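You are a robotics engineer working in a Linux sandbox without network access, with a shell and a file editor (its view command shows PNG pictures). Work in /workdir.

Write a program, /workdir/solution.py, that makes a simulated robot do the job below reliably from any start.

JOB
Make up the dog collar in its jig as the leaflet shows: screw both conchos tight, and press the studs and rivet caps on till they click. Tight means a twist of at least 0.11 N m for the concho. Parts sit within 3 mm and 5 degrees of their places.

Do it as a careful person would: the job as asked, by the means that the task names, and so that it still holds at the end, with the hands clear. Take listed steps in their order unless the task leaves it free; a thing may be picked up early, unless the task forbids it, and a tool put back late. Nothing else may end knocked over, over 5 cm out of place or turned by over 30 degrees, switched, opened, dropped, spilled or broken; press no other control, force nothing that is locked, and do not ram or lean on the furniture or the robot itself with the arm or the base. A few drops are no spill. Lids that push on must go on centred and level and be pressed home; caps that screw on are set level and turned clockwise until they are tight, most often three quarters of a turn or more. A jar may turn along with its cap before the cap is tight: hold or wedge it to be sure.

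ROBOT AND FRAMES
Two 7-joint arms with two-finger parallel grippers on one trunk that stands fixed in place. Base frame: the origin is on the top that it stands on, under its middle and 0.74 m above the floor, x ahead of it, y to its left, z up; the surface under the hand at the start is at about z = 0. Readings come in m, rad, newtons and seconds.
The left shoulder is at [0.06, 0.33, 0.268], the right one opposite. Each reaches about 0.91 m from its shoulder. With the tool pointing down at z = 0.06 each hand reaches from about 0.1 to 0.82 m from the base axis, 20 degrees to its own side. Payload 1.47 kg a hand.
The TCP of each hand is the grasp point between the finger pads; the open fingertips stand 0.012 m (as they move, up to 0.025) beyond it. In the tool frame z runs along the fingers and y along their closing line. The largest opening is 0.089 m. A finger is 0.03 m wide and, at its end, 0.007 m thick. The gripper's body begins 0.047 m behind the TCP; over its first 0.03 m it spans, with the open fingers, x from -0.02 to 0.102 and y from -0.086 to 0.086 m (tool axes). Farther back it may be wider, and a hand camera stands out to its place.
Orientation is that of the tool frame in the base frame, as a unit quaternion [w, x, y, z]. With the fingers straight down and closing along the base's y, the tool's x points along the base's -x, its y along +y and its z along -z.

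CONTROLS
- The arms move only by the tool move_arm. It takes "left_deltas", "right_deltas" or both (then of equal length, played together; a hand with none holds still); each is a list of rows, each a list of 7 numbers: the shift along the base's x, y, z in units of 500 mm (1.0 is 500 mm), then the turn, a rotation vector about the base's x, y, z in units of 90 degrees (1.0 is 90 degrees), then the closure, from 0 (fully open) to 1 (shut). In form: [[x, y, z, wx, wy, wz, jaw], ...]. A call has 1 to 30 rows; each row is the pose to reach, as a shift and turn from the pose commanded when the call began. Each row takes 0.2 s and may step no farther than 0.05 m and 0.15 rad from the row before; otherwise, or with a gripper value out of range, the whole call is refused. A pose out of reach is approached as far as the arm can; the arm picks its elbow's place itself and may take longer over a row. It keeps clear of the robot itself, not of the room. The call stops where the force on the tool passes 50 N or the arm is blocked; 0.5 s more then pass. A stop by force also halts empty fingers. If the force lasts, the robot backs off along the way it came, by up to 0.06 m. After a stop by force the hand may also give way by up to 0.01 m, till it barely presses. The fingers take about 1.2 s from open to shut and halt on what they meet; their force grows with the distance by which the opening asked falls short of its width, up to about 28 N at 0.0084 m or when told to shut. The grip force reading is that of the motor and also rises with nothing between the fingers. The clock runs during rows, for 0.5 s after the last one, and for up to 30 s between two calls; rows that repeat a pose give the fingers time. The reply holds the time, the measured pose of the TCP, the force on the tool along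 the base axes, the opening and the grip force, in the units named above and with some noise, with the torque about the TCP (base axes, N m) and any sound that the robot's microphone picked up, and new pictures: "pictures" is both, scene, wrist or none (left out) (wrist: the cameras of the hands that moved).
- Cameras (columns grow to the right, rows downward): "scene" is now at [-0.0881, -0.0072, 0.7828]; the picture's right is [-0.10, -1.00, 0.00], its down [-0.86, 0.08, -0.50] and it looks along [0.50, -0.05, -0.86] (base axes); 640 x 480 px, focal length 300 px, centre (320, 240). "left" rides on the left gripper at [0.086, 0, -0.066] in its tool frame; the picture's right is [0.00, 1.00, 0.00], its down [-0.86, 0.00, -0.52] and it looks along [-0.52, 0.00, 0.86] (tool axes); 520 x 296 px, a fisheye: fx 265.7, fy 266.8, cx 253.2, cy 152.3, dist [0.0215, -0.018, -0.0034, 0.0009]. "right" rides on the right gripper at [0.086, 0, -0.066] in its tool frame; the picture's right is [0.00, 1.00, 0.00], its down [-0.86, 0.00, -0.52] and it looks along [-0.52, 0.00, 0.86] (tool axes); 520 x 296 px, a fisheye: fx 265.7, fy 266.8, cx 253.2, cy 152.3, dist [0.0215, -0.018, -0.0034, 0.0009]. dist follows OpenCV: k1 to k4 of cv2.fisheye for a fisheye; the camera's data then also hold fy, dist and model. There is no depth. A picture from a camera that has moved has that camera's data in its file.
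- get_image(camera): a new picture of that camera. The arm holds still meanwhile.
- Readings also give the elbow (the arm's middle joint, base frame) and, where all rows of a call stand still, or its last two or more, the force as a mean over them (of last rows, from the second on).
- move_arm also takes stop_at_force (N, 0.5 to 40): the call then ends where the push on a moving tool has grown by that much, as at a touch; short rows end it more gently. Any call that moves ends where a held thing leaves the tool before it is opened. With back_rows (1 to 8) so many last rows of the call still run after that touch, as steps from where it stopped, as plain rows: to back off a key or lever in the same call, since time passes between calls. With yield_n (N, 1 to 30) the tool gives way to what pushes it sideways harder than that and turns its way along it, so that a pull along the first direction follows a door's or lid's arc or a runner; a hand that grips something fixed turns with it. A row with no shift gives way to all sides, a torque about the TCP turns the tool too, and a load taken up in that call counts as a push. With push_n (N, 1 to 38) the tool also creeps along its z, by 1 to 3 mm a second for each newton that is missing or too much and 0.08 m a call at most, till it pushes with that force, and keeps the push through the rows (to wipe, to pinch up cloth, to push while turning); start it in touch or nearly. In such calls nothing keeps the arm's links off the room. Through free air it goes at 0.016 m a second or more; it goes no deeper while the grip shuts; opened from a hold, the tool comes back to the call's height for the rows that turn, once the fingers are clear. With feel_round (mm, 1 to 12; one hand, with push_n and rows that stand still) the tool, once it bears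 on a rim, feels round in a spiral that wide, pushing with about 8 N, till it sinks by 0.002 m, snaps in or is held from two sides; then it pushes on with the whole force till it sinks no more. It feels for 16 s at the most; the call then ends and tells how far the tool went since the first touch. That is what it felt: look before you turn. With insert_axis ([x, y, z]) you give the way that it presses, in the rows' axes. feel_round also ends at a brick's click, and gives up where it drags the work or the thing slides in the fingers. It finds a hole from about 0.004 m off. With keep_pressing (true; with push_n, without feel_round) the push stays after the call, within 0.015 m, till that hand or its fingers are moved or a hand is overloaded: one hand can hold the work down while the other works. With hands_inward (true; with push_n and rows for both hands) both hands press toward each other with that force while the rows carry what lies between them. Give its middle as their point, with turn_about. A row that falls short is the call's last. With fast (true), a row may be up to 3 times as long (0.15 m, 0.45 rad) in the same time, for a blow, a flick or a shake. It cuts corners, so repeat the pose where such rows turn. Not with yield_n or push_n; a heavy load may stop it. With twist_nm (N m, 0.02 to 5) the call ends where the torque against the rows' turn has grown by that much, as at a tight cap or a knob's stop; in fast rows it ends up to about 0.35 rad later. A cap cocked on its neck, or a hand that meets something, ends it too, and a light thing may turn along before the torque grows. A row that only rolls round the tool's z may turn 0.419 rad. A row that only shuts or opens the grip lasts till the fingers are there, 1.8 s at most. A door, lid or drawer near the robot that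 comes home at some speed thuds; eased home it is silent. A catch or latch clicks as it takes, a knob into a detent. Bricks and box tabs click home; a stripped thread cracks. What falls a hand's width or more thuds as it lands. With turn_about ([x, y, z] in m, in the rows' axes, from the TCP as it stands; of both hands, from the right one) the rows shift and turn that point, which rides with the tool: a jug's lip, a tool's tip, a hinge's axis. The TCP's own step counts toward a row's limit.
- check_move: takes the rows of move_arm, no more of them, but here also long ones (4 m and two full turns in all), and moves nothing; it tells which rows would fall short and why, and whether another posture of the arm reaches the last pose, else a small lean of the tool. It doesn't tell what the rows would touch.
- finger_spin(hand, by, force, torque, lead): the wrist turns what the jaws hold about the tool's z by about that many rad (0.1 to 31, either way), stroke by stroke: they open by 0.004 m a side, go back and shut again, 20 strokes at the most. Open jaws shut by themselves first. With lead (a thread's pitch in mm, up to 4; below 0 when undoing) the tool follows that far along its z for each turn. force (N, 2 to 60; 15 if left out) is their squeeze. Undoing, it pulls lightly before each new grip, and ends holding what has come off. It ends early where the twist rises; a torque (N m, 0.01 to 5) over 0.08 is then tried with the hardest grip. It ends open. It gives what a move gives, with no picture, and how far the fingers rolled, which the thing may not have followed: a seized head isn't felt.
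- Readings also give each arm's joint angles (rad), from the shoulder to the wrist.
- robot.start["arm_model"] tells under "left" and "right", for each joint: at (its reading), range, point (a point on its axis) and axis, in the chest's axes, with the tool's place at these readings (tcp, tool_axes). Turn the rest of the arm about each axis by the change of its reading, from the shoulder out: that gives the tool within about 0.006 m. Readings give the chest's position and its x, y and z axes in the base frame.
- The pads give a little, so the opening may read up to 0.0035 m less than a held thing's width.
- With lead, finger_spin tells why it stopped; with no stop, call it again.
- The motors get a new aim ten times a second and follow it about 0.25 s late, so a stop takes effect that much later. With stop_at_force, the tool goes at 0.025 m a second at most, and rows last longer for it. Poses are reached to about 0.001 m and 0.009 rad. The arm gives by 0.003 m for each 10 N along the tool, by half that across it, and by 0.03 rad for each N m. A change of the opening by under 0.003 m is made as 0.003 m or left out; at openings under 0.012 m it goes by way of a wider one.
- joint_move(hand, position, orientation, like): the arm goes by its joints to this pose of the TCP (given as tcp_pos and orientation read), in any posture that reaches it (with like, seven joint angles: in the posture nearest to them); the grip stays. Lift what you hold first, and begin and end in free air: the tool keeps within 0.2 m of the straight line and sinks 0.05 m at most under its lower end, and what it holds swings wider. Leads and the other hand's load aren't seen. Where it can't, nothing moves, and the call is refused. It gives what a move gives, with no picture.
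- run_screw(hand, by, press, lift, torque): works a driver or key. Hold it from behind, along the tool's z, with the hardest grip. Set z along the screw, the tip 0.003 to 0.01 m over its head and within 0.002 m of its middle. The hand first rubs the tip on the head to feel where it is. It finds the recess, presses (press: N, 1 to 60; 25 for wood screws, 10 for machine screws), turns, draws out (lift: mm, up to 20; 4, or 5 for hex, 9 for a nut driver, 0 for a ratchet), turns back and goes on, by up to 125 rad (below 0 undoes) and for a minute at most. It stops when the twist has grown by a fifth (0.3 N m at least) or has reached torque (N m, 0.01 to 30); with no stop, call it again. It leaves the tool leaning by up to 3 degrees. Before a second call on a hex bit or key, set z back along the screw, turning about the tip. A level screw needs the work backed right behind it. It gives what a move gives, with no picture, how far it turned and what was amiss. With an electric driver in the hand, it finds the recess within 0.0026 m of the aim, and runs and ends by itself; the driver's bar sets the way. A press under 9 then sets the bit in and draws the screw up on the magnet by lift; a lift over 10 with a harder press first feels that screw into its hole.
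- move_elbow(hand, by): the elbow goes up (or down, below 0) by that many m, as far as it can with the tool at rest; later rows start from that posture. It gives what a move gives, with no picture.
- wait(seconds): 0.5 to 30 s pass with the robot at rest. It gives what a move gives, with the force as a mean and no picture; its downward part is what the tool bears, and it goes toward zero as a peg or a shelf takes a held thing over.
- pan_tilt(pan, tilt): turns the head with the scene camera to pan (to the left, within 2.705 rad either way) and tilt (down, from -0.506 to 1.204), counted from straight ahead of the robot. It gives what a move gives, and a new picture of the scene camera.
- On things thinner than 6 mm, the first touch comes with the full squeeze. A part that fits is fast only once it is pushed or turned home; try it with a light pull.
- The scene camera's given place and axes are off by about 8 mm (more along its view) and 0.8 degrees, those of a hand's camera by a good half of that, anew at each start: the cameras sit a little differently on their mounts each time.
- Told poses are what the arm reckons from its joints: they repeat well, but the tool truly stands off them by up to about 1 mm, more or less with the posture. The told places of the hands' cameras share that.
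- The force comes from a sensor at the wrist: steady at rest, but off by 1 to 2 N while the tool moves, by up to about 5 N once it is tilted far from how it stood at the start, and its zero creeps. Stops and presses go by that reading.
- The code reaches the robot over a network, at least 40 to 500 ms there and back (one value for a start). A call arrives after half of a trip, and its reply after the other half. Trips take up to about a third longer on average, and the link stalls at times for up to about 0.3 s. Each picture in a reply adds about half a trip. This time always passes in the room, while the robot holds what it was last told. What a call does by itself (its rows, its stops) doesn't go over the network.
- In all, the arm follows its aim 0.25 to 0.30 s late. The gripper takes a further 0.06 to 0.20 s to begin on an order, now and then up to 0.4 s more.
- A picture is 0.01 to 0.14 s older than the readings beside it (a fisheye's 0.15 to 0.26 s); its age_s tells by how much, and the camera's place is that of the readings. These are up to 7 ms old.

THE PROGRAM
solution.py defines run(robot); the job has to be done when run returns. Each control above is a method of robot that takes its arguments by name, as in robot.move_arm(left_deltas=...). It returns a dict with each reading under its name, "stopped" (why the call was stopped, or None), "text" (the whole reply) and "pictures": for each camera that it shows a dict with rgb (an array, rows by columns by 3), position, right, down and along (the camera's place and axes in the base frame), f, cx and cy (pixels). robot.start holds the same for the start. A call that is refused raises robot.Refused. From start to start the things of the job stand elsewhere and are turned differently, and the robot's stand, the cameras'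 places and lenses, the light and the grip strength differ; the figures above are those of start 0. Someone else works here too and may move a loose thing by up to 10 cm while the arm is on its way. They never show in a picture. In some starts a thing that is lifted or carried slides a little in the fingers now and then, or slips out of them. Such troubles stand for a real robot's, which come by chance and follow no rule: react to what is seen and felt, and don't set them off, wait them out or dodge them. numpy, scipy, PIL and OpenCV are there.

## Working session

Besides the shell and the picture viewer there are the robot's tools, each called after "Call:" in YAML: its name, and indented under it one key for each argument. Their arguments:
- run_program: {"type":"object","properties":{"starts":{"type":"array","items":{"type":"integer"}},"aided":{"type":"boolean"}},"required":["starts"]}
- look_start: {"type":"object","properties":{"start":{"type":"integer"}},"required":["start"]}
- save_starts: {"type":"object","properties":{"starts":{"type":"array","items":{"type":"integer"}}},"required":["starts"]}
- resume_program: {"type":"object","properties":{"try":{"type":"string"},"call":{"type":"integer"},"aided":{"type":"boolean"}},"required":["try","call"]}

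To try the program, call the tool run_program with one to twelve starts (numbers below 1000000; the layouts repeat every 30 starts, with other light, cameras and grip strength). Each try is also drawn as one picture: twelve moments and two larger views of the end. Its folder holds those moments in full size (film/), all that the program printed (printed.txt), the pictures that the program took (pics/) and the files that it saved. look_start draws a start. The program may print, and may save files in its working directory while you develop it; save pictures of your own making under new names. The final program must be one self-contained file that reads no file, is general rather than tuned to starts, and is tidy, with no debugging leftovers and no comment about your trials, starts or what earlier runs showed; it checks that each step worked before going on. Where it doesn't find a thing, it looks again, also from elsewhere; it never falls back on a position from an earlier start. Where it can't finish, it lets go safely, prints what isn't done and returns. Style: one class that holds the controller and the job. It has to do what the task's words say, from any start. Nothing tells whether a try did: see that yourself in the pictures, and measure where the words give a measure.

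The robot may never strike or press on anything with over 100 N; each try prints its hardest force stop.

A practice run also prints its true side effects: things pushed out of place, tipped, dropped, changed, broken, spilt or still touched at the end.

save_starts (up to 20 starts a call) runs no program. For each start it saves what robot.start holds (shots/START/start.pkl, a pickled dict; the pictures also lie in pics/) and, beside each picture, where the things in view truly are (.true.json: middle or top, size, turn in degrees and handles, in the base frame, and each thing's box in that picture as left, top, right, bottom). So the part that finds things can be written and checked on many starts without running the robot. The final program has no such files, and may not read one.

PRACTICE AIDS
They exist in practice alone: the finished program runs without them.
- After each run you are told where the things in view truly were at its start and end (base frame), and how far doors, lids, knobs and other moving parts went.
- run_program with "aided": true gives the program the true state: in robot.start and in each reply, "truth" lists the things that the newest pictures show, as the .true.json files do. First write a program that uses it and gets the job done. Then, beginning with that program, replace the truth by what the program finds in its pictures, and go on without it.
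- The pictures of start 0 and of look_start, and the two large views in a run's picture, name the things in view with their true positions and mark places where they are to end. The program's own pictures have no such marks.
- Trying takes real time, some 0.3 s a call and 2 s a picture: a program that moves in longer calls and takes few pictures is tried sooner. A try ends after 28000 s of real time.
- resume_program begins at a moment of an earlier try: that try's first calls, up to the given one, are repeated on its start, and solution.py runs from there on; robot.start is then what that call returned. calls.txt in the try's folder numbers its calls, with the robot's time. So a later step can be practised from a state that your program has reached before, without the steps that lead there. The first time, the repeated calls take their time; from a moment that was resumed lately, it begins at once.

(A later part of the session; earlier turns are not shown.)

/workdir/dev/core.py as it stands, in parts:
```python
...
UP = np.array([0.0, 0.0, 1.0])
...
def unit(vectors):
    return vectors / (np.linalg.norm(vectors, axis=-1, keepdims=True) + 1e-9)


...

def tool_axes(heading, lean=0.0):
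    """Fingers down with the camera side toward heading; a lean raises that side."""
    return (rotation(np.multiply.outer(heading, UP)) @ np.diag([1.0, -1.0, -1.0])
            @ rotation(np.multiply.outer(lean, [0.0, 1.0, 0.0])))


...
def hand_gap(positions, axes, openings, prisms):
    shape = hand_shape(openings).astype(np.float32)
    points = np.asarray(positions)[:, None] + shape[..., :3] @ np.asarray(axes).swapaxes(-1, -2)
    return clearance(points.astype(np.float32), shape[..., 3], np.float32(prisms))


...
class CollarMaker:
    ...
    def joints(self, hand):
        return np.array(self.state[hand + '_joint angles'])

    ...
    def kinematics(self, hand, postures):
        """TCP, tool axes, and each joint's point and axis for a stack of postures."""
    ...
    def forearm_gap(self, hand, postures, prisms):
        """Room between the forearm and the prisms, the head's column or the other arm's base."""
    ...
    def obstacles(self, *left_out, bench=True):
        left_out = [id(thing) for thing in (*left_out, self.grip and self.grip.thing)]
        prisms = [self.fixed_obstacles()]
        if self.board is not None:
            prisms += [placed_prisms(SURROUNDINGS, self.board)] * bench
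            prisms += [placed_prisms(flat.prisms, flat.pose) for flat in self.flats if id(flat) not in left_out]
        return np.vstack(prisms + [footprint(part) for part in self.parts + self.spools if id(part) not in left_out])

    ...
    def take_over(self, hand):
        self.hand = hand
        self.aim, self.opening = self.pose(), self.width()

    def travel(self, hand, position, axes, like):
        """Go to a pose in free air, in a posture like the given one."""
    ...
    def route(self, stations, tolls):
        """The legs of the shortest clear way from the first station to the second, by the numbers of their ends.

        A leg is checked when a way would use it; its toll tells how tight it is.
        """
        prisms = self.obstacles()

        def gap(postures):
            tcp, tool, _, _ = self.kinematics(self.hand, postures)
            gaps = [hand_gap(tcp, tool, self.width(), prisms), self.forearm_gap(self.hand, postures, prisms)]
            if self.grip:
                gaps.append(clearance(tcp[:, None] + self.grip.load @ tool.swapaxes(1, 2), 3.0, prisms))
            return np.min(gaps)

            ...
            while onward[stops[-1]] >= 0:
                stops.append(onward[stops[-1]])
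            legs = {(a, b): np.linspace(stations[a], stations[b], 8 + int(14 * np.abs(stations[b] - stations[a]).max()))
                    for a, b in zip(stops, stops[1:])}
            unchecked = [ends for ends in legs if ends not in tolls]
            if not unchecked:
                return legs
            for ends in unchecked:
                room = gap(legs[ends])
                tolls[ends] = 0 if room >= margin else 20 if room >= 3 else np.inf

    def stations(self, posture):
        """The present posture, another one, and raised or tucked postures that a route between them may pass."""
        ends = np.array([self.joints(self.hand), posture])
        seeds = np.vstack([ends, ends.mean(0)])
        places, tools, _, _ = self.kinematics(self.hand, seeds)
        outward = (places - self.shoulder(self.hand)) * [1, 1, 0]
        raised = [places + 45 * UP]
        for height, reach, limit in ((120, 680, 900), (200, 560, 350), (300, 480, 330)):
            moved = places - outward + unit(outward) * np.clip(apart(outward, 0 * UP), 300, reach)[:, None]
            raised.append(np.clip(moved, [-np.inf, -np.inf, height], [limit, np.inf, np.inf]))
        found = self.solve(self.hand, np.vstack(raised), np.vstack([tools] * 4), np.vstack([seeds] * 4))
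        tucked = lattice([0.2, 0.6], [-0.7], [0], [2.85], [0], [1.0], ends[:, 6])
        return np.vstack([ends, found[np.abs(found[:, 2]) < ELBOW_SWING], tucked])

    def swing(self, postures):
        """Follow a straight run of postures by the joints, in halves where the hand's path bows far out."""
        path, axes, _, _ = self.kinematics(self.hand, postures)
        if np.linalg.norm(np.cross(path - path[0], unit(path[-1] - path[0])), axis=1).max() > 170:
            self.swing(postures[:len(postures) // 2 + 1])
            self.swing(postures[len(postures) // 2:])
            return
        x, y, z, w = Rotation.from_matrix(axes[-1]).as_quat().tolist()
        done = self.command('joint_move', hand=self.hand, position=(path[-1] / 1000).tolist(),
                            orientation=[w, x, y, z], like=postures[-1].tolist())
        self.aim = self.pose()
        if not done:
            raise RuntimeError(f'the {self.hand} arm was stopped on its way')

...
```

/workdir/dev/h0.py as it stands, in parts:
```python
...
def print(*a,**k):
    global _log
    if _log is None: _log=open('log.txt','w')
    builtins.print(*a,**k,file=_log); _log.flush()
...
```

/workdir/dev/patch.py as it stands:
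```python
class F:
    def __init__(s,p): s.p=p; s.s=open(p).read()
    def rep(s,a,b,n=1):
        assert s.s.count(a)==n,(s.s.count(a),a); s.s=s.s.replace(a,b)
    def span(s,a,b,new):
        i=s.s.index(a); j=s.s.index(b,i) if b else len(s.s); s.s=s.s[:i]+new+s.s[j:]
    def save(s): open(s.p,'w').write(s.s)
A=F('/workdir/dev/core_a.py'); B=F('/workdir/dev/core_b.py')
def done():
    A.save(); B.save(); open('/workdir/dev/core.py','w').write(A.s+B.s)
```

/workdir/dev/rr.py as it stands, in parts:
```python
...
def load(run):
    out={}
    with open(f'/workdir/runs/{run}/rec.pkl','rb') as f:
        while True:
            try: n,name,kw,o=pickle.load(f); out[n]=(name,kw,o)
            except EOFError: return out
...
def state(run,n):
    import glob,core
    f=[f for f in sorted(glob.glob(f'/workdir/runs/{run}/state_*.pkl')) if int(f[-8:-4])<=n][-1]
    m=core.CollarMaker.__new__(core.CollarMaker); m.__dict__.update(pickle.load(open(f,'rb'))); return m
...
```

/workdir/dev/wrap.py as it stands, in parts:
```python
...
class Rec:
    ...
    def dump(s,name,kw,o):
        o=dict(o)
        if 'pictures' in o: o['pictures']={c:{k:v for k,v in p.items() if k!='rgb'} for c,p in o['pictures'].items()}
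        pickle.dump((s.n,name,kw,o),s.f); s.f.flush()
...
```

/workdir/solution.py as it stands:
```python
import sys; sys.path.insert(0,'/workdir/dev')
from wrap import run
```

```bash
cd /workdir/dev; ls ../runs | tail -3; grep -v "^    fit\|register" ../runs/031_start183/log.txt | cut -c1-260 | head -50
```

```text
030_start205
030_start206
031_start183
== 555 t=1350 cpu=1 make_room stud on post 9
== 555 t=1350 cpu=1 fasten stud on post 9
 examined 564 <stud [ 224.1 -450.     6.9] tilt 90 az 156 q 0.42 d 0.33> TRUE stud [ 224. -450.    7.] tilt 90 yaw -114.0 err [ 0.1  0.  -0.1]
!! SETBACK 564 fasten fetch take_part take_part plan_part choose no hand can get there
== 565 t=1379 cpu=4 fasten stud on post 9
 examined 571 <stud [ 224.  -449.7    6.9] tilt 90 az 155 q 0.47 d 0.24> TRUE stud [ 224. -450.    7.] tilt 90 yaw -114.0 err [ 0.   0.3 -0.1]
!! SETBACK 571 fasten fetch take_part take_part plan_part choose no hand can get there
== 572 t=1400 cpu=8 fasten stud on post 9
 examined 578 <stud [ 223.8 -450.     7. ] tilt 89 az 156 q 0.42 d 0.31> TRUE stud [ 224. -450.    7.] tilt 90 yaw -114.0 err [-0.2 -0.  -0. ]
 NUDGE 578 <stud [ 223.8 -450.     7. ] tilt 89 az 156 q 0.42 d 0.31>
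 nudged 587 [ 231.9 -437.5   87.4] <stud [ 227.6 -440.8    7. ] tilt 89 az 156 q 0.42 d 0.31>
== 587 t=1445 cpu=14 fasten stud on post 9
   . 588 joint_move [ 239.1 -545.1   35.5] [-3.7, 5.6, 22.2] stops so far: 1, the hardest at 81 N | stopped (right hand): the force on the tool passed its limit at 81 N (the readings are from after the stop); the commanded pose is now the measured one
!! SETBACK 588 fasten fetch examine examine look_at travel swing the right arm was stopped on its way
== 589 t=1450 cpu=15 fasten stud on post 9
 examined 595 <stud [ 227.2 -442.     7. ] tilt 88 az 154 q 0.41 d 0.27> TRUE stud [ 228. -442.    7.] tilt 90 yaw -114.0 err [-0.8 -0.   0. ]
 closed 601 right aim [ 224.4 -432.6   27.6] at [ 223.9 -431.9   27.3] x [-0.56, 0.83, -0.09] width 15.5 for 13.6
 holds [-7.2 -0.  20.9] [0.99, -0.0, -0.12] direct False margin 5.0
 let go 608 at [357.8   1.9  38.3] lean 68 <stud [362.2 -14.3  20. ] tilt 15 az -76 q 0.41 d 0.27> F [0.3, -0.3, 0.0]
== 610 t=1513 cpu=23 fasten stud on post 9
 examined 617 <stud [358.4 -12.4  21.1] tilt 1 az 27 q 0.50 d 0.17> TRUE stud [359. -12.  21.] tilt 0 yaw 44.0 err [-0.6 -0.4  0.1]
 closed 625 left aim [359.1 -12.   38.4] at [358.8 -11.5  39. ] x [-0.98, -0.21, 0.0] width 14.0 for 13.6
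 holds [-0.2  0.  17.9] [0.0, 0.0, -1.0] direct True margin 9.0
 gauged 631 0.1
 felt 633 True calls 2 aim [ 208.9 -176.8   47.5] at [ 209.4 -177.    47.6] entered<50.8 grip [-0.2  0.  18. ]
 let go 634 at [ 209.4 -177.    47.6] lean 0 <stud [ 209.4 -176.8   33.3] tilt 0 az 90 q 0.50 d 0.17> F [-1.0, 0.3, 0.0]
 pressed 644 True covered True  [-0.9  0.6  4.5] [-1.3  0.1  8.6] [-1.   0.3 11.2] [-0.8  0.7 16.7] [-1.1  0.9 20.9]
== 644 t=1588 cpu=26 make_room stud on post 10
== 644 t=1588 cpu=26 fasten stud on post 10
 examined 650 <stud [425.5 271.    6.9] tilt 89 az 129 q 0.47 d 0.34> TRUE stud [426. 271.   7.] tilt 90 yaw -137.0 err [-0.5  0.  -0.1]
 closed 656 left aim [421.9 276.1  27.7] at [421.8 276.3  27.7] x [-0.63, 0.77, 0.0] width 14.0 for 13.6
 holds [-6.4 -0.  20.8] [1.0, -0.0, -0.01] direct False margin 5.0
 let go 661 at [368.3   2.1  36.8] lean 68 <stud [372.7  18.4  20. ] tilt 21 az 76 q 0.47 d 0.34> F [-1.1, 0.2, -0.5]
== 663 t=1633 cpu=31 fasten stud on post 10
 examined 670 <stud [371.4  14.   21. ] tilt 0 az 92 q 0.47 d 0.34> TRUE stud [372.  14.  21.] tilt 0 yaw 123.0 err [-0.6 -0.   0. ]
 closed 676 left aim [371.4  14.6  38.4] at [371.7  15.1  38.6] x [-0.68, -0.74, 0.0] width 14.0 for 13.6
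 holds [ 0.6  0.  17.6] [0.0, 0.0, -1.0] direct True margin 9.0
 gauged 682 0.0
 felt 684 True calls 2 aim [ 209.  -208.5   47.1] at [ 209.3 -208.3   47.5] entered<50.4 grip [ 0.3  0.  17.6]
 let go 685 at [ 209.3 -208.3   47.5] lean -0 <stud [ 209.3 -208.6   33.3] tilt 0 az -135 q 0.47 d 0.34> F [-1.3, 0.1, -0.2]
 pressed 696 True covered True  [-0.6 -0.8  3.6] [-1.8  1.1 10. ] [-0.5  0.6 13.5] [-0.6 -0.3 15.5] [-1.2  0.7 20.9] [-2.4  0.9 25.5]
END 699 1706.1 34.440610067
```

```bash
cd /workdir/dev; ./py rr.py 031_start183 579-591 | cut -c1-170; cat > t_183.py <<'E'
from rr import *
from core import *
np.set_printoptions(precision=2,suppress=True,linewidth=200)
run='031_start183'; R=load(run); m=state(run,587); m.state=R[587][2]
print(R[588][1]); print(R[588][2]['text'][-900:])
q0=np.array(R[587][2]['right_joint angles']); q1=np.array(R[588][1]['like']); qs=np.array(R[588][2]['right_joint angles'])
print(q0,q1,qs,sep='\n'); print((qs-q0)/(q1-q0))
P=np.linspace(q0,q1,16); t,a,_,_=m.kinematics('right',P); print(np.c_[t,a[:,:,2],hand_gap(t,a,0.,m.obstacles())])
E
./py t_183.py
```

```text
579 1424.5 r joint  p[337. -629.8 173.6] F[0. -0.2 0.4] w88.5 g0.1 
580 1427.2 r joint  p[223.3 -460.6 133.7] F[0.1 -0.3 0.4] w88.5 g0.0 
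581 1428.5 r joint  p[222.9 -461.3  89.2] F[0.2 -0.3 0.6] w88.5 g0.1 
582 1432.5 r move_ 8r[0. 0. 0.] p[222.6 -461.3  88.8] F[0.2 -0.2 0.5] w0.0 g22.3 
583 1435.4 r move_ 10r[0.  0. -43.] {'stop_at_force': 10} p[222.8 -460.7  45.9] F[0.4 -0.1 0.5] w0.0 g21.8 
584 1437.7 r move_ 7r[0.  0.2 -10. ] {'stop_at_force': 3} p[223.1 -461.1  38.4] F[0.5 -0.3 1.6] w0.0 g21.9 stopped in row 7 (right hand): the force on the tool changed by
585 1439.0 r move_ 2r[-0.1 0.1 -0.6] p[223.1 -461.2  38.4] F[0.7 -0.3 1.4] w0.0 g22.2 
586 1442.6 r move_ 14r[9.2 22.2 0. ] {'stop_at_force': 8} p[232.8 -438.5  38. ] F[1.2 -0.5 4.3] w0.0 g22.3 
587 1445.4 r move_ 6r[0. 0. 50.] p[231.9 -437.5  87.4] F[0.4 -0.1 0.4] w0.0 g22.2 
588 1448.4 r joint  p[239.1 -545.1  35.5] F[-3.7 5.6 22.2] w0.0 g22.2 stops so far: 1, the hardest at 81 N | stopped (right hand): the force on the tool passed its limit 
589 1450.0 r move_ 3r[0.  0. 49.5] p[238.2 -547.2  84.1] F[0.1 -0.1 0.1] w0.0 g22.2 stops so far: 1, the hardest at 81 N
590 1456.1 r joint  p[262.6 -490.6  79.4] F[0.4 0. 0.7] w0.0 g21.4 stops so far: 1, the hardest at 81 N
591 1458.6 r move_ 2r[0. 0. 0.] {'pictures': 'wrist'} p[262.7 -490.5  79.3] F[0.2 0. 0.7] w88.7 g0.0 stops so far: 1, the hardest at 81 N

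{'hand': 'right', 'position': [0.2776025620329592, -0.475772915448004, 0.08], 'orientation': [-2.4299566715576496e-16, 0.7071067811865474, 0.7071067811865477, -2.9083318192168257e-16], 'like': [-0.5900252728887982, -0.45488134739085245, 2.946900943626236e-16, 2.9534712539113817, -3.3324820254703466e-06, 0.6430626636477109, -2.1607805003074856]}
ion: [0.0, 0.96, 0.281, -0.001]
left_wrist_force: [-0.8, 0.5, -0.2]
left_torque: [-0.07, -0.14, 0.02]
left_width: 0.0
left_gripper_force: 22.7
left_joint angles: [-0.864, -0.819, -0.01, 2.637, -0.009, 1.323, -0.298]
left_elbow: [-0.056, 0.195, 0.507]
right_tcp_pos: [0.2391, -0.5451, 0.0355]
right_orientation: [0.025, 0.833, -0.529, 0.16]
right_wrist_force: [-3.7, 5.6, 22.2]
right_torque: [0.27, 0.13, -0.11]
right_width: 0.0
right_gripper_force: 22.2
right_joint angles: [0.129, -0.178, -0.693, 2.934, 1.691, -0.161, -1.162]
right_elbow: [0.0519, -0.365, 0.564]
chest position: [0.0001, 0.0, 0.2681]
chest axes: [[1.0, 0.0, 0.0002], [0.0, 1.0, -0.0004], [-0.0002, 0.0004, 1.0]]
head pan, tilt: [0.002, 1.098]
stops so far: 1, the hardest at 81 N
stopped (right hand): the force on the tool passed its limit at 81 N (the readings are from after the stop); the commanded pose is now the measured one
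[ 0.78 -0.4  -1.09  2.69  2.6  -0.72 -1.03]
[-0.59 -0.45  0.    2.95 -0.    0.64 -2.16]
[ 0.13 -0.18 -0.69  2.93  1.69 -0.16 -1.16]
[ 0.47 -3.7   0.36  0.93  0.35  0.41  0.12]
[[ 231.65 -437.23   87.65    0.     -0.     -1.     40.  ]
 [ 255.08 -473.37   86.73    0.12   -0.1    -0.99   40.  ]
 [ 280.57 -504.06   92.25    0.23   -0.18   -0.96   40.  ]
 [ 306.73 -527.95  102.7     0.34   -0.23   -0.91   40.  ]
 [ 332.16 -544.19  116.18    0.44   -0.25   -0.86   40.  ]
 [ 355.53 -552.51  130.56    0.52   -0.24   -0.82   40.  ]
 [ 375.59 -553.31  143.71    0.59   -0.22   -0.78   40.  ]
 [ 391.21 -547.55  153.73    0.63   -0.17   -0.76   40.  ]
 [ 401.39 -536.72  159.14    0.65   -0.11   -0.76   40.  ]
 [ 405.27 -522.68  159.04    0.63   -0.05   -0.77   40.  ]
 [ 402.17 -507.49  153.24    0.59   -0.     -0.81   40.  ]
 [ 391.65 -493.19  142.31    0.52    0.04   -0.85   40.  ]
 [ 373.53 -481.64  127.51    0.42    0.06   -0.9    40.  ]
 [ 348.01 -474.32  110.67    0.3     0.07   -0.95   40.  ]
 [ 315.69 -472.21   94.04    0.16    0.04   -0.99   40.  ]
 [ 277.6  -475.77   80.      0.     -0.     -1.     40.  ]]
```

```bash
cd /workdir/dev; cat > t_jm.py <<'E'
from rr import *
import glob,os,pickle
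rows=[]
for d in sorted(glob.glob('/workdir/runs/0[23]*_start*')):
    run=os.path.basename(d)
    if run<'024' or not os.path.exists(d+'/rec.pkl'): continue
    R=load(run); ns=sorted(R); last=None
    for i,n in enumerate(ns):
        name,kw,o=R[n]
        if 'refused' in o:
            if name=='joint_move': rows.append(dict(run=run,n=n,h=kw['hand'],q0=np.array(last[kw['hand']+'_joint angles']),like=np.array(kw['like']),ref=o['refused']))
            continue
        if name=='joint_move' and last is not None:
            h=kw['hand']; rows.append(dict(run=run,n=n,h=h,q0=np.array(last[h+'_joint angles']),q1=np.array(o[h+'_joint angles']),like=np.array(kw['like']),dt=o['time']-last['time'],prev=R[ns[i-1]][0],pp='pictures' in R[ns[i-1]][1],stop=o['stopped'],p0=np.array(last[h+'_tcp_pos'])*1000,p1=np.array(o[h+'_tcp_pos'])*1000,text=o['text']))
        last=o
pickle.dump(rows,open('jm.pkl','wb'))
ok=[r for r in rows if 'dt' in r]
print(len(rows),len(ok))
S=[r for r in ok if r['prev']=='joint_move' and not r['stop']]
d=np.array([np.abs(r['q1']-r['q0']).max() for r in S]); t=np.array([r['dt'] for r in S])
for a in np.arange(0,5,0.3):
    k=(d>=a)&(d<a+.3)
    if k.sum(): print(f'{a:.1f}',k.sum(),np.percentile(t[k],[0,10,50,90,100]))
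import collections
print(collections.Counter(l[:60] for r in ok for l in r['text'].split('\n') if not l.startswith(('time','left','right','chest','head','truth','picture'))).most_common(12))
print(collections.Counter(r['ref'][:150] for r in rows if 'ref' in r))
e=np.array([np.abs(r['q1']-r['like']).max() for r in ok]); print(np.percentile(e,[50,90,99,99.9,100]))
for r in ok:
    if r['stop']: print(r['run'],r['n'],r['stop'][:40],np.round((r['q1']-r['q0'])/(r['like']-r['q0']),2).tolist(),np.round(r['like']-r['q0'],2).tolist())
E
./py t_jm.py
```

```text
3659 3638
0.0 10 [0.9 1.  1.2 2.  2.3]
0.3 51 [1.2 1.3 1.5 1.6 5.3]
0.6 94 [1.4 1.6 1.8 2.7 2.9]
0.9 132 [1.8 2.  2.3 3.  3.2]
1.2 130 [2.2 2.4 2.7 3.4 3.6]
1.5 79 [2.5 2.6 2.8 3.6 3.9]
1.8 22 [2.9 2.9 3.1 3.4 3.9]
2.1 10 [3.2 3.4 3.4 3.5 3.5]
2.4 2 [3.8 3.9 4.1 4.3 4.4]
2.7 3 [4.  4.  4.2 4.5 4.6]
3.0 2 [4.3 4.3 4.4 4.4 4.4]
3.9 1 [5.4 5.4 5.4 5.4 5.4]
4.5 15 [6.1 6.1 6.3 6.6 7. ]
[('stops so far: 1, the hardest at 50 N', 163), ('stops so far: 5, the hardest at 57 N', 43), ('stops so far: 4, the hardest at 57 N', 35), ('stops so far: 1, the hardest at 81 N', 29), ('stops so far: 1, the hardest at 70 N', 20), ('stops so far: 1, the hardest at 57 N', 12), ('stops so far: 3, the hardest at 57 N', 12), ('stops so far: 2, the hardest at 57 N', 6), ('stopped (right hand): the held thing left the tool; the comm', 3), ('stopped (right hand): the force on the tool passed its limit', 1)]
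Counter({'it found no way there; nothing moved': 21})
[0.  0.1 0.2 0.3 1.7]
030_start204 708 stopped (right hand): the held thing lef [0.88, 0.96, -2.33, 0.98, -8.17, 1.33, 0.89] [0.38, 0.12, -0.01, -0.16, 0.0, 0.04, -0.35]
030_start205 57 stopped (right hand): the held thing lef [0.44, 0.99, -18.0, 0.98, 5.66, 1.11, 0.96] [0.24, -0.18, -0.01, 0.22, 0.0, -0.03, 0.24]
030_start205 295 stopped (right hand): the held thing lef [0.51, 0.65, -1.45, 0.64, -0.21, 0.58, 0.67] [0.59, -0.15, -0.05, 0.16, 0.02, -0.02, 2.07]
031_start183 588 stopped (right hand): the force on the t [0.47, -3.7, 0.36, 0.93, 0.35, 0.41, 0.12] [-1.37, -0.06, 1.09, 0.27, -2.6, 1.36, -1.13]
```

```bash
cd /workdir/dev; sed -n '553,560p' ../runs/030_start183/calls.txt; ./py rr.py 030_start183 553-560 | cut -c1-60; cat > t_jm2.py <<'E'
from rr import *
import pickle
rows=pickle.load(open('jm.pkl','rb')); ok=[r for r in rows if 'dt' in r and not r['stop']]
S=[r for r in ok if r['prev']=='joint_move']
import collections
res=collections.defaultdict(list)
for r in S:
    r['res']=r['dt']-1.12*np.abs(r['q1']-r['q0']).max(); res[r['run']].append(r['res'])
for r in S: r['ex']=r['res']-np.median(res[r['run']])
print(np.percentile([r['ex'] for r in S],[0,1,10,50,90,99,100]))
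np.set_printoptions(precision=2,suppress=True,linewidth=200)
for r in sorted(S,key=lambda r:-r['ex'])[:12]: print(r['run'],r['n'],r['h'],round(r['ex'],1),r['q0'],r['q1'],r['p0'].round(),r['p1'].round())
print('refused')
for r in rows:
    if 'ref' in r: print(r['run'],r['n'],r['h'],r['q0'],r['like'])
print('flips')
F=[r for r in ok if r['q0'][5]*r['q1'][5]<0]
print(len(F))
for r in F: print(r['run'],r['n'],r['h'],r['prev'],round(r['dt']-1.12*np.abs(r['q1']-r['q0']).max(),1),r['q0'],r['q1'],r['p0'].round(),r['p1'].round())
E
./py t_jm2.py | cut -c1-200
```

```text
553 1345.6 s move_arm
554 1348.3 s move_arm
555 1349.6 s move_arm
556 1352.4 s joint_move
557 1354.5 s joint_move
558 1358.0 s joint_move
559 1359.9 s joint_move
560 1361.1 s move_arm
553 1345.6 l move_ 4r[-0.2 2. -3.3] p[205.4 -100.  62.1] F[-
554 1348.3 l move_ 9r[2.8 -9.2 16.5] p[205.4 -100.3  62. ] F
555 1349.6 l move_ 2r[0.  0. 31.4] p[204.8 -99.5 92.5] F[-0.
556 1352.4 l joint  p[414.4 280.2 201.6] F[-1.  0.7 -0.5] w0
557 1354.5 l joint  p[218.6 522.1 250.7] F[-1.1 0.3 -0.3] w0
558 1358.0 r joint  p[218.6 -522.8 250.3] F[0.3 -0.5 0.5] w8
559 1359.9 r joint  p[274. -485.2  80. ] F[0.6 -0.1 0.4] w88
560 1361.1 r move_ 2r[0. 0. 0.] {'pictures': 'wrist'} p[273.

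[-0.7 -0.3 -0.1  0.   0.7  0.9  3.7]
029_start120 455 right 3.7 [ 1.08  0.41 -0.01  1.92  0.01  0.81  2.11] [ 1.21  0.41 -0.    1.84 -0.51  0.96  2.08] [320. 148.  88.] [329. 154. 121.]
029_start139 507 right 1.1 [ 1.22  0.46  0.02  1.58 -0.01  1.1   1.23] [ 1.22  0.45  0.02  1.58 -0.01  1.1   1.24] [259. 229. 177.] [258. 229. 177.]
024_start123 60 left 1.0 [ 1.32  0.64 -0.    1.61  0.    0.9  -0.26] [ 0.31 -0.09 -0.09  2.12 -0.01  1.11 -0.25] [ 210. -259.   70.] [493. 233. 234.]
030_start200 389 left 1.0 [-0.86 -0.82 -0.01  2.64 -0.01  1.32 -0.3 ] [ 0.17 -0.24  0.    2.16  0.    1.21 -0.12] [220. 522. 250.] [461. 258. 271.]
030_start204 952 left 1.0 [-0.86 -0.82 -0.01  2.64 -0.01  1.32 -0.43] [ 0.68  0.06  0.18  2.2  -0.01  0.88 -0.71] [219. 522. 250.] [362. -16. 150.]
030_start189 269 right 1.0 [-0.89 -0.82  0.01  2.64  0.01  1.32  1.71] [ 0.16 -0.63  0.    2.52  0.01  1.26  0.67] [ 220. -521.  250.] [ 350. -282.  255.]
029_start127 148 right 0.9 [-0.87 -0.82 -0.01  2.64 -0.    1.32 -0.47] [-2.33  0.2  -0.07  1.4   0.01  1.54 -0.47] [ 218. -521.  251.] [-330. -689.  366.]
030_start205 619 left 0.9 [-0.86 -0.82 -0.01  2.64 -0.01  1.32 -0.28] [ 0.13  0.01  0.05  1.88 -0.01  1.25 -0.5 ] [218. 522. 250.] [532. 246. 279.]
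030_start204 965 right 0.9 [-2.32  0.2  -0.09  1.4   0.02  1.54 -0.81] [-0.87 -0.82 -0.01  2.64 -0.01  1.32 -0.81] [-330. -689.  366.] [ 218. -522.  251.]
030_start206 266 right 0.9 [-0.86 -0.82 -0.02  2.64 -0.02  1.32 -0.18] [ 0.06 -0.14  0.02  2.04 -0.    1.25 -0.36] [ 218. -522.  250.] [ 495. -295.  284.]
030_start200 5 right 0.9 [-0.82 -0.82 -0.05  2.64 -0.04  1.32 -2.33] [-2.33  0.2  -0.07  1.4   0.01  1.54 -2.34] [ 218. -523.  250.] [-331. -689.  365.]
030_start204 5 right 0.9 [-0.82 -0.82 -0.04  2.63 -0.03  1.33 -2.34] [-2.29  0.2  -0.12  1.4   0.02  1.54 -2.35] [ 218. -522.  251.] [-331. -688.  366.]
refused
024_start123 41 right [ 0.07 -0.28  0.02  2.74  0.01  0.68  0.08] [ 0.42 -0.42 -0.3   2.84  2.95 -0.71  0.29]
024_start123 43 right [ 0.11 -0.35 -0.01  2.79  1.51  0.03  0.18] [ 0.42 -0.42 -0.3   2.84  2.95 -0.71  0.29]
024_start123 45 right [ 0.07 -0.33  0.02  2.71  0.01  0.76  0.08] [ 0.42 -0.42 -0.3   2.84  2.95 -0.71  0.29]
024_start123 46 right [ 0.07 -0.33  0.02  2.71  0.01  0.76  0.08] [ 0.42 -0.42 -0.3   2.84  2.95 -0.71  0.29]
024_start123 52 left [ 1.3   0.64  0.02  1.61 -0.01  0.89  1.33] [ 1.32  0.32 -0.    1.71  0.    1.11 -1.82]
029_start120 438 right [ 1.2   0.43  0.01  1.82 -0.52  0.97  0.26] [ 1.32  0.57  0.    1.82 -1.11  0.93  2.16]
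029_start120 439 right [ 1.2   0.43  0.01  1.82 -0.52  0.97  0.26] [ 1.33  0.51 -0.    1.83 -1.07  0.96  2.1 ]
029_start120 441 right [ 1.04  0.4   0.04  1.84 -0.02  0.91 -1.52] [ 1.32  0.57  0.    1.82 -1.11  0.93  2.16]
029_start120 443 right [ 1.04  0.4   0.04  1.84 -0.02  0.91 -1.52] [ 1.33  0.51 -0.    1.83 -1.07  0.96  2.1 ]
029_start120 454 right [ 1.08  0.41 -0.01  1.92  0.01  0.81  2.11] [ 1.32  0.57  0.    1.82 -1.11  0.94  2.16]
029_start120 456 right [ 1.21  0.41 -0.    1.84 -0.51  0.96  2.08] [ 1.32  0.57  0.    1.82 -1.11  0.94  2.16]
029_start120 457 right [ 1.21  0.41 -0.    1.84 -0.51  0.96  2.08] [ 1.33  0.51 -0.    1.83 -1.07  0.96  2.1 ]
029_start120 459 right [ 1.02  0.36  0.05  1.89 -0.02  0.89  2.13] [ 1.32  0.57  0.    1.82 -1.11  0.94  2.16]
029_start120 472 right [ 1.18  0.23  0.02  1.93 -0.01  0.99  1.2 ] [ 1.25  0.19 -0.    1.98  0.    0.97 -1.36]
029_start120 474 right [ 1.14  0.2   0.09  1.96 -0.02  0.98 -0.07] [ 1.25  0.19 -0.    1.98  0.    0.97 -1.36]
029_start120 475 right [ 1.14  0.2   0.09  1.96 -0.02  0.98 -0.07] [ 1.25  0.19 -0.    1.98  0.    0.97 -1.36]
029_start120 477 right [ 1.2   0.23 -0.01  1.93  0.01  0.99  1.19] [ 1.25  0.19 -0.    1.98  0.    0.97 -1.36]
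029_start139 504 right [ 1.22  0.46  0.02  1.58 -0.01  1.1   1.23] [ 1.29  0.42 -0.    1.64 -0.    1.09 -1.86]
029_start139 505 right [ 1.22  0.46  0.02  1.58 -0.01  1.1   1.23] [ 1.26  0.44  0.    1.61 -0.    1.1  -0.31]
029_start139 506 right [ 1.22  0.46  0.02  1.58 -0.01  1.1   1.23] [ 1.29  0.42  0.    1.64 -0.    1.09 -1.86]
029_start139 508 right [ 1.22  0.45  0.02  1.58 -0.01  1.1   1.24] [ 1.29  0.42 -0.    1.64 -0.    1.09 -1.86]
flips
18
024_start123 10 right joint_move 0.8 [-0.19 -0.24 -0.02  2.69  1.54  0.07  1.14] [ 0.03 -0.22 -0.53  2.65  2.96 -0.68  2.27] [ 458. -479.  158.] [ 224. -440.  100.]
024_start123 16 right pan_tilt 0.9 [ 0.1  -0.23 -0.6   2.65  2.94 -0.69  2.3 ] [-0.2  -0.24 -0.02  2.69  1.53  0.07  1.16] [ 224. -440.  100.] [ 459. -477.  159.]
024_start123 19 right joint_move 0.8 [-0.19 -0.24 -0.02  2.69  1.55  0.06  0.34] [ 0.02 -0.21 -0.53  2.65  2.97 -0.68  0.69] [ 459. -479.  158.] [ 224. -440.  100.]
024_start123 25 right pan_tilt 0.9 [ 0.11 -0.23 -0.6   2.65  2.94 -0.69  0.73] [-0.2  -0.24 -0.02  2.69  1.53  0.06  0.38] [ 223. -440.  100.] [ 460. -476.  159.]
024_start123 27 right joint_move 0.9 [ 0.08 -0.28  0.01  2.74  0.01  0.68  0.09] [ 0.86 -0.32 -0.33  2.76  2.98 -0.69  2.24] [ 380. -300.  100.] [ 209. -259.  100.]
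024_start123 33 right pan_tilt 1.0 [ 0.9  -0.32 -0.36  2.76  2.97 -0.69  2.26] [ 0.1  -0.28 -0.01  2.74 -0.    0.68  0.09] [ 210. -259.   99.] [ 380. -300.  100.]
024_start123 34 right joint_move 1.3 [ 0.1  -0.28 -0.01  2.74 -0.    0.68  0.09] [ 0.5  -0.43 -0.35  2.85  2.92 -0.72 -2.8 ] [ 380. -300.  100.] [ 200. -330.  100.]
024_start123 40 right pan_tilt 1.3 [ 0.83 -0.52 -0.57  2.87  2.74 -0.76 -2.52] [ 0.07 -0.28  0.02  2.74  0.01  0.68  0.08] [ 200. -330.  100.] [ 380. -300.  100.]
029_start127 374 right joint_move 0.8 [ 0.18 -0.5  -0.    2.7   1.4   0.33 -1.29] [ 1.24 -0.18  0.01  2.76  2.82 -0.67 -2.13] [ 488. -244.  261.] [ 174. -202.   87.]
029_start127 387 right move_arm 1.0 [ 2.64 -0.76 -1.55  2.55  2.41 -1.08 -2.21] [ 1.8  -0.81 -0.78  2.71  1.2   0.01 -2.21] [ 198. -196.   85.] [311.  40. 299.]
029_start127 405 right joint_move 1.6 [ 0.61 -0.36  0.    2.79  1.14  0.25  0.27] [ 2.    0.09  0.09  2.95  2.26 -0.81  0.09] [ 395. -109.  160.] [ 186. -193.   92.]
029_start127 417 right move_arm 1.0 [ 1.98  0.05  0.1   2.94  2.29 -0.84  0.04] [ 0.62 -0.71  0.02  2.97  0.68  0.31  0.55] [ 185. -194.  100.] [ 350. -116.  200.]
030_start183 581 right joint_move 1.1 [ 0.11 -0.39 -0.34  2.74  1.54  0.21 -1.42] [ 0.07 -0.09 -0.69  2.63  3.03 -0.58 -1.7 ] [ 465. -429.  183.] [ 223. -460.   73.]
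030_start183 588 right move_arm 2.0 [ 0.28 -0.27 -0.79  2.61  2.85 -0.74 -1.44] [-0.59 -0.45 -0.01  2.95 -0.    0.65 -2.16] [ 227. -458.  112.] [ 278. -476.   80.]
031_start183 579 right move_arm 6.2 [-0.57 -0.45 -0.03  2.95 -0.02  0.64 -1.1 ] [-0.39 -0.35 -0.22  2.77  1.49 -0.1  -1.37] [ 279. -476.   80.] [ 337. -630.  174.]
031_start183 590 right move_arm 1.5 [ 0.46 -0.55 -1.03  2.8   2.02 -0.57 -1.64] [-0.67 -0.47  0.    2.96  0.01  0.65  2.46] [ 238. -547.   84.] [ 263. -491.   79.]
031_start183 596 right move_arm 6.1 [-0.68 -0.47  0.01  2.96  0.    0.64 -0.67] [-0.36 -0.21 -0.1   2.75  3.01 -0.53  0.64] [ 263. -491.   80.] [ 225. -433.   77.]
031_start183 603 right move_arm 4.2 [-0.34 -0.22 -0.11  2.75  3.01 -0.53  0.65] [ 0.14 -0.33 -0.05  2.74  2.01  0.01  1.36] [ 224. -432.   77.] [ 446. -360.  152.]
```

```bash
cd /workdir/dev; cat > t_jm3.py <<'E'
from rr import *
from core import *
import pickle
rows=pickle.load(open('jm.pkl','rb')); ok=[r for r in rows if 'dt' in r and r['run'].startswith('030')]
M={}
out=[]
for r in ok:
    if r['run'] not in M: M[r['run']]=state(r['run'],60)
    m=M[r['run']]; P=np.linspace(r['q0'],r['q1'],20); t,a,pts,_=m.kinematics(r['h'],P)
    d=t[-1]-t[0]; s=np.clip((t-t[0])@d/(d@d+1e-6),0,1); bow=np.linalg.norm(t-t[0]-s[:,None]*d,axis=1).max()
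    own=m.forearm_gap(r['h'],P,np.zeros((0,7))).min()
    out.append((bow,min(t[0,2],t[-1,2]),abs(P[-1,4]-P[0,4]),t[:,2].min()-min(t[0,2],t[-1,2]),own,P[:,3].max(),abs(P[-1,6]-P[0,6])))
out=np.array(out); print(len(out)); low=out[:,1]<125; print('low',low.sum())
for k,nm in enumerate('bow z dq5 sink own q4 dq7'.split()): print(nm,np.percentile(out[low,k],[0,1,5,50,90,95,99,100]))
print(((out[:,0]>90)&low).sum(),((out[:,0]>60)&low).sum(),((out[:,2]>0.8)&low).sum(),((out[:,4]<30)&low).sum())
E
./py t_jm3.py
```

```text
1953
low 1477
bow [  0.    0.    0.2   3.9  47.2  77.2 133.2 167.4]
z [ 59.5  66.   67.4  85.2  88.9  91.9  97.6 120.7]
dq5 [0.  0.  0.  0.  0.3 0.5 0.8 2.8]
sink [-36.1 -14.3  -6.5   0.    0.    0.    0.    0. ]
own [ 7.3 29.8 38.  40.  40.  40.  40.  40. ]
q4 [0.9 1.2 1.5 2.4 2.9 2.9 2.9 3. ]
dq7 [0.  0.  0.  0.5 2.1 2.5 3.7 5.2]
52 116 15 16
```

```bash
cd /workdir/dev; cat > p_tmp.py <<'E'
from patch import *
A.rep('''def tool_axes(''','''def bow(path):
    """How far a path strays from the straight stretch between its ends."""
    chord = path[-1] - path[0]
    shares = np.clip((path - path[0]) @ chord / (chord @ chord + 1e-6), 0, 1)
    return np.linalg.norm(path - path[0] - np.outer(shares, chord), axis=1).max()


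def tool_axes(''')
B.rep('''        A leg is checked when a way would use it; its toll tells how tight it is.
''','''        A leg is checked when a way would use it; its toll tells how tight it is. Where the forearm rolls over
        or the hand swings wide, the arm may dip on a way of its own, so such legs are best made high up.
''')
B.rep('''                room = gap(legs[ends])
                tolls[ends] = 0 if room >= margin else 20 if room >= 3 else np.inf
''','''                room, path = gap(legs[ends]), self.kinematics(self.hand, legs[ends])[0]
                dips = (bow(path) > 100 or np.ptp(legs[ends][:, 4]) > 0.8) and path[[0, -1], 2].min() < 125
                tolls[ends] = (0 if room >= margin else 20 if room >= 3 else np.inf) + 12 * dips
''')
B.rep('''        raised = [places + 45 * UP]
        for height, reach, limit in ((120, 680, 900),''','''        raised = [places + 45 * UP, np.maximum(places, [-np.inf, -np.inf, 140])]
        for height, reach, limit in ((130, 680, 900),''')
B.rep("np.vstack([tools] * 4), np.vstack([seeds] * 4)","np.vstack([tools] * 5), np.vstack([seeds] * 5)")
B.rep("        if np.linalg.norm(np.cross(path - path[0], unit(path[-1] - path[0])), axis=1).max() > 170:","        if bow(path) > 170:")
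done()
E
./py p_tmp.py; awk 'length>120' core.py; cat > t_183.py <<'E'
from rr import *
from core import *
import time
np.set_printoptions(precision=2,suppress=True,linewidth=200)
run='031_start183'; R=load(run)
for n,to in ((587,588),(578,581),(595,596),(602,605)):
    m=state(run,n); m.state=R[n][2]; m.take_over('right'); m.robot=SimpleNamespace(Refused=KeyError)
    m.swing=lambda leg: print('    leg',leg[-1],m.kinematics('right',leg[-1:])[0][0],round(bow(m.kinematics('right',leg)[0])))
    q=np.array(R[to][1]['like']); p,a,_,_=m.kinematics('right',q[None]); t=time.time(); print(n,m.joints('right'),m.aim[0]); m.travel('right',p[0],a[0],q); print(time.time()-t)
E
./py t_183.py; (./py dry.py 0 3 7 > d1.txt 2>&1 &  ./py dry.py 0 10 19 > d2.txt 2>&1; wait); cat d1.txt d2.txt | cut -c1-400
```

```text
587 [ 0.78 -0.4  -1.09  2.69  2.6  -0.72 -1.03] [ 231.9 -437.5   87.4]
    leg [-0.2  -0.26 -0.3   2.6   3.03 -0.79 -1.59] [ 231.65 -437.23  132.65] 6
    leg [-0.59 -0.44  0.    2.77 -0.    0.82 -2.16] [ 309.36 -497.04  130.  ] 163
    leg [-0.59 -0.45  0.    2.95 -0.    0.64 -2.16] [ 277.6  -475.77   80.  ] 1
0.2845916748046875
578 [-0.57 -0.45 -0.03  2.95 -0.02  0.64 -1.1 ] [ 279.  -476.3   80.3]
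    leg [-0.59 -0.44 -0.    2.77  0.    0.81 -1.12] [ 309.71 -496.52  130.  ] 1
    leg [-0.29 -0.24 -0.33  2.57  3.03 -0.8  -1.71] [ 222.85 -460.42  133.52] 172
    leg [-0.12 -0.13 -0.51  2.62  3.03 -0.64 -1.72] [ 222.85 -460.42   88.52] 1
0.20473480224609375
595 [-0.68 -0.47  0.01  2.96  0.    0.64 -0.67] [ 262.8 -490.8   79.5]
    leg [-0.67 -0.45 -0.    2.77 -0.    0.81 -0.67] [ 295.04 -516.66  130.  ] 1
    leg [-0.37 -0.37 -0.09  2.67  3.03 -0.77  0.6 ] [ 224.67 -433.07  140.  ] 160
    leg [-0.41 -0.21 -0.06  2.74  3.03 -0.53  0.6 ] [ 224.67 -433.07   77.58] 2
0.25167274475097656
602 [-0.34 -0.22 -0.11  2.75  3.01 -0.53  0.65] [ 223.9 -432.3   77.4]
    leg [-0.38 -0.38 -0.08  2.67  3.03 -0.77  0.6 ] [ 224.17 -432.26  140.  ] 2
    leg [ 0.62 -0.45  0.    2.74  1.04  0.55  2.05] [350.   -55.09 200.  ] 211
    leg [ 1.19  0.78  0.    1.47 -0.63  1.92  2.62] [357.63   1.47 130.  ] 85
    leg [ 1.18  0.89 -0.    1.45 -0.62  1.84  2.68] [357.63   1.47  71.98] 1
0.9963493347167969
== 3 The collar is made up.
  calls 570 pics 122 sim 973s cpu 73s rstr33/0/2.5 rpla73/0/2.5 rros36/-0/2.5 lros36/-0/2.5 rco0>0[375. -79.] rtab22/14/2.5 rst90>22 rst90>90 rst90>22 lst90>25 lst90>22 lst90>22 rst90>27 []
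== 7 The collar is made up.
  calls 599 pics 130 sim 1022s cpu 75s rstr33/0/2.5 rpla73/0/2.5 rca0>0[375.  95.] lros36/0/2.5 lros36/0/2.5 rco0>0[ 375. -113.] ltab22/-14/2.5 rst90>90 rst90>22 rst90>22 rst90>27 rst0>0[ 375. -113.] rst90>22 rst90>90 rst90>22 []
== 10 The collar is made up.
  calls 576 pics 126 sim 979s cpu 70s rstr33/0/2.5 rpla73/0/2.5 rros36/-0/2.5 lros36/-0/2.5 rco0>0[ 425. -129.] ltab22/-14/2.5 lst118>90 lst90>22 lst90>22 lst90>90 lst90>22 lst90>22 rst90>22 rst90>22 []
== 19 The collar is made up.
  calls 497 pics 114 sim 848s cpu 57s rstr33/-0/2.5 rpla73/-0/2.5 rros36/-0/2.5 rros36/0/2.5 rtab22/14/2.5 rst90>17 rst90>22 rst90>22 lst90>22 lst119>91 lst90>22 []
```

```bash
cd /workdir/dev; echo '{"bad":14,"time":3000}' > cfg.json; cp ../solution.py stub.py; cp core.py ../solution.py; cp core.py v1_core.txt
```

```text
(no output)
```

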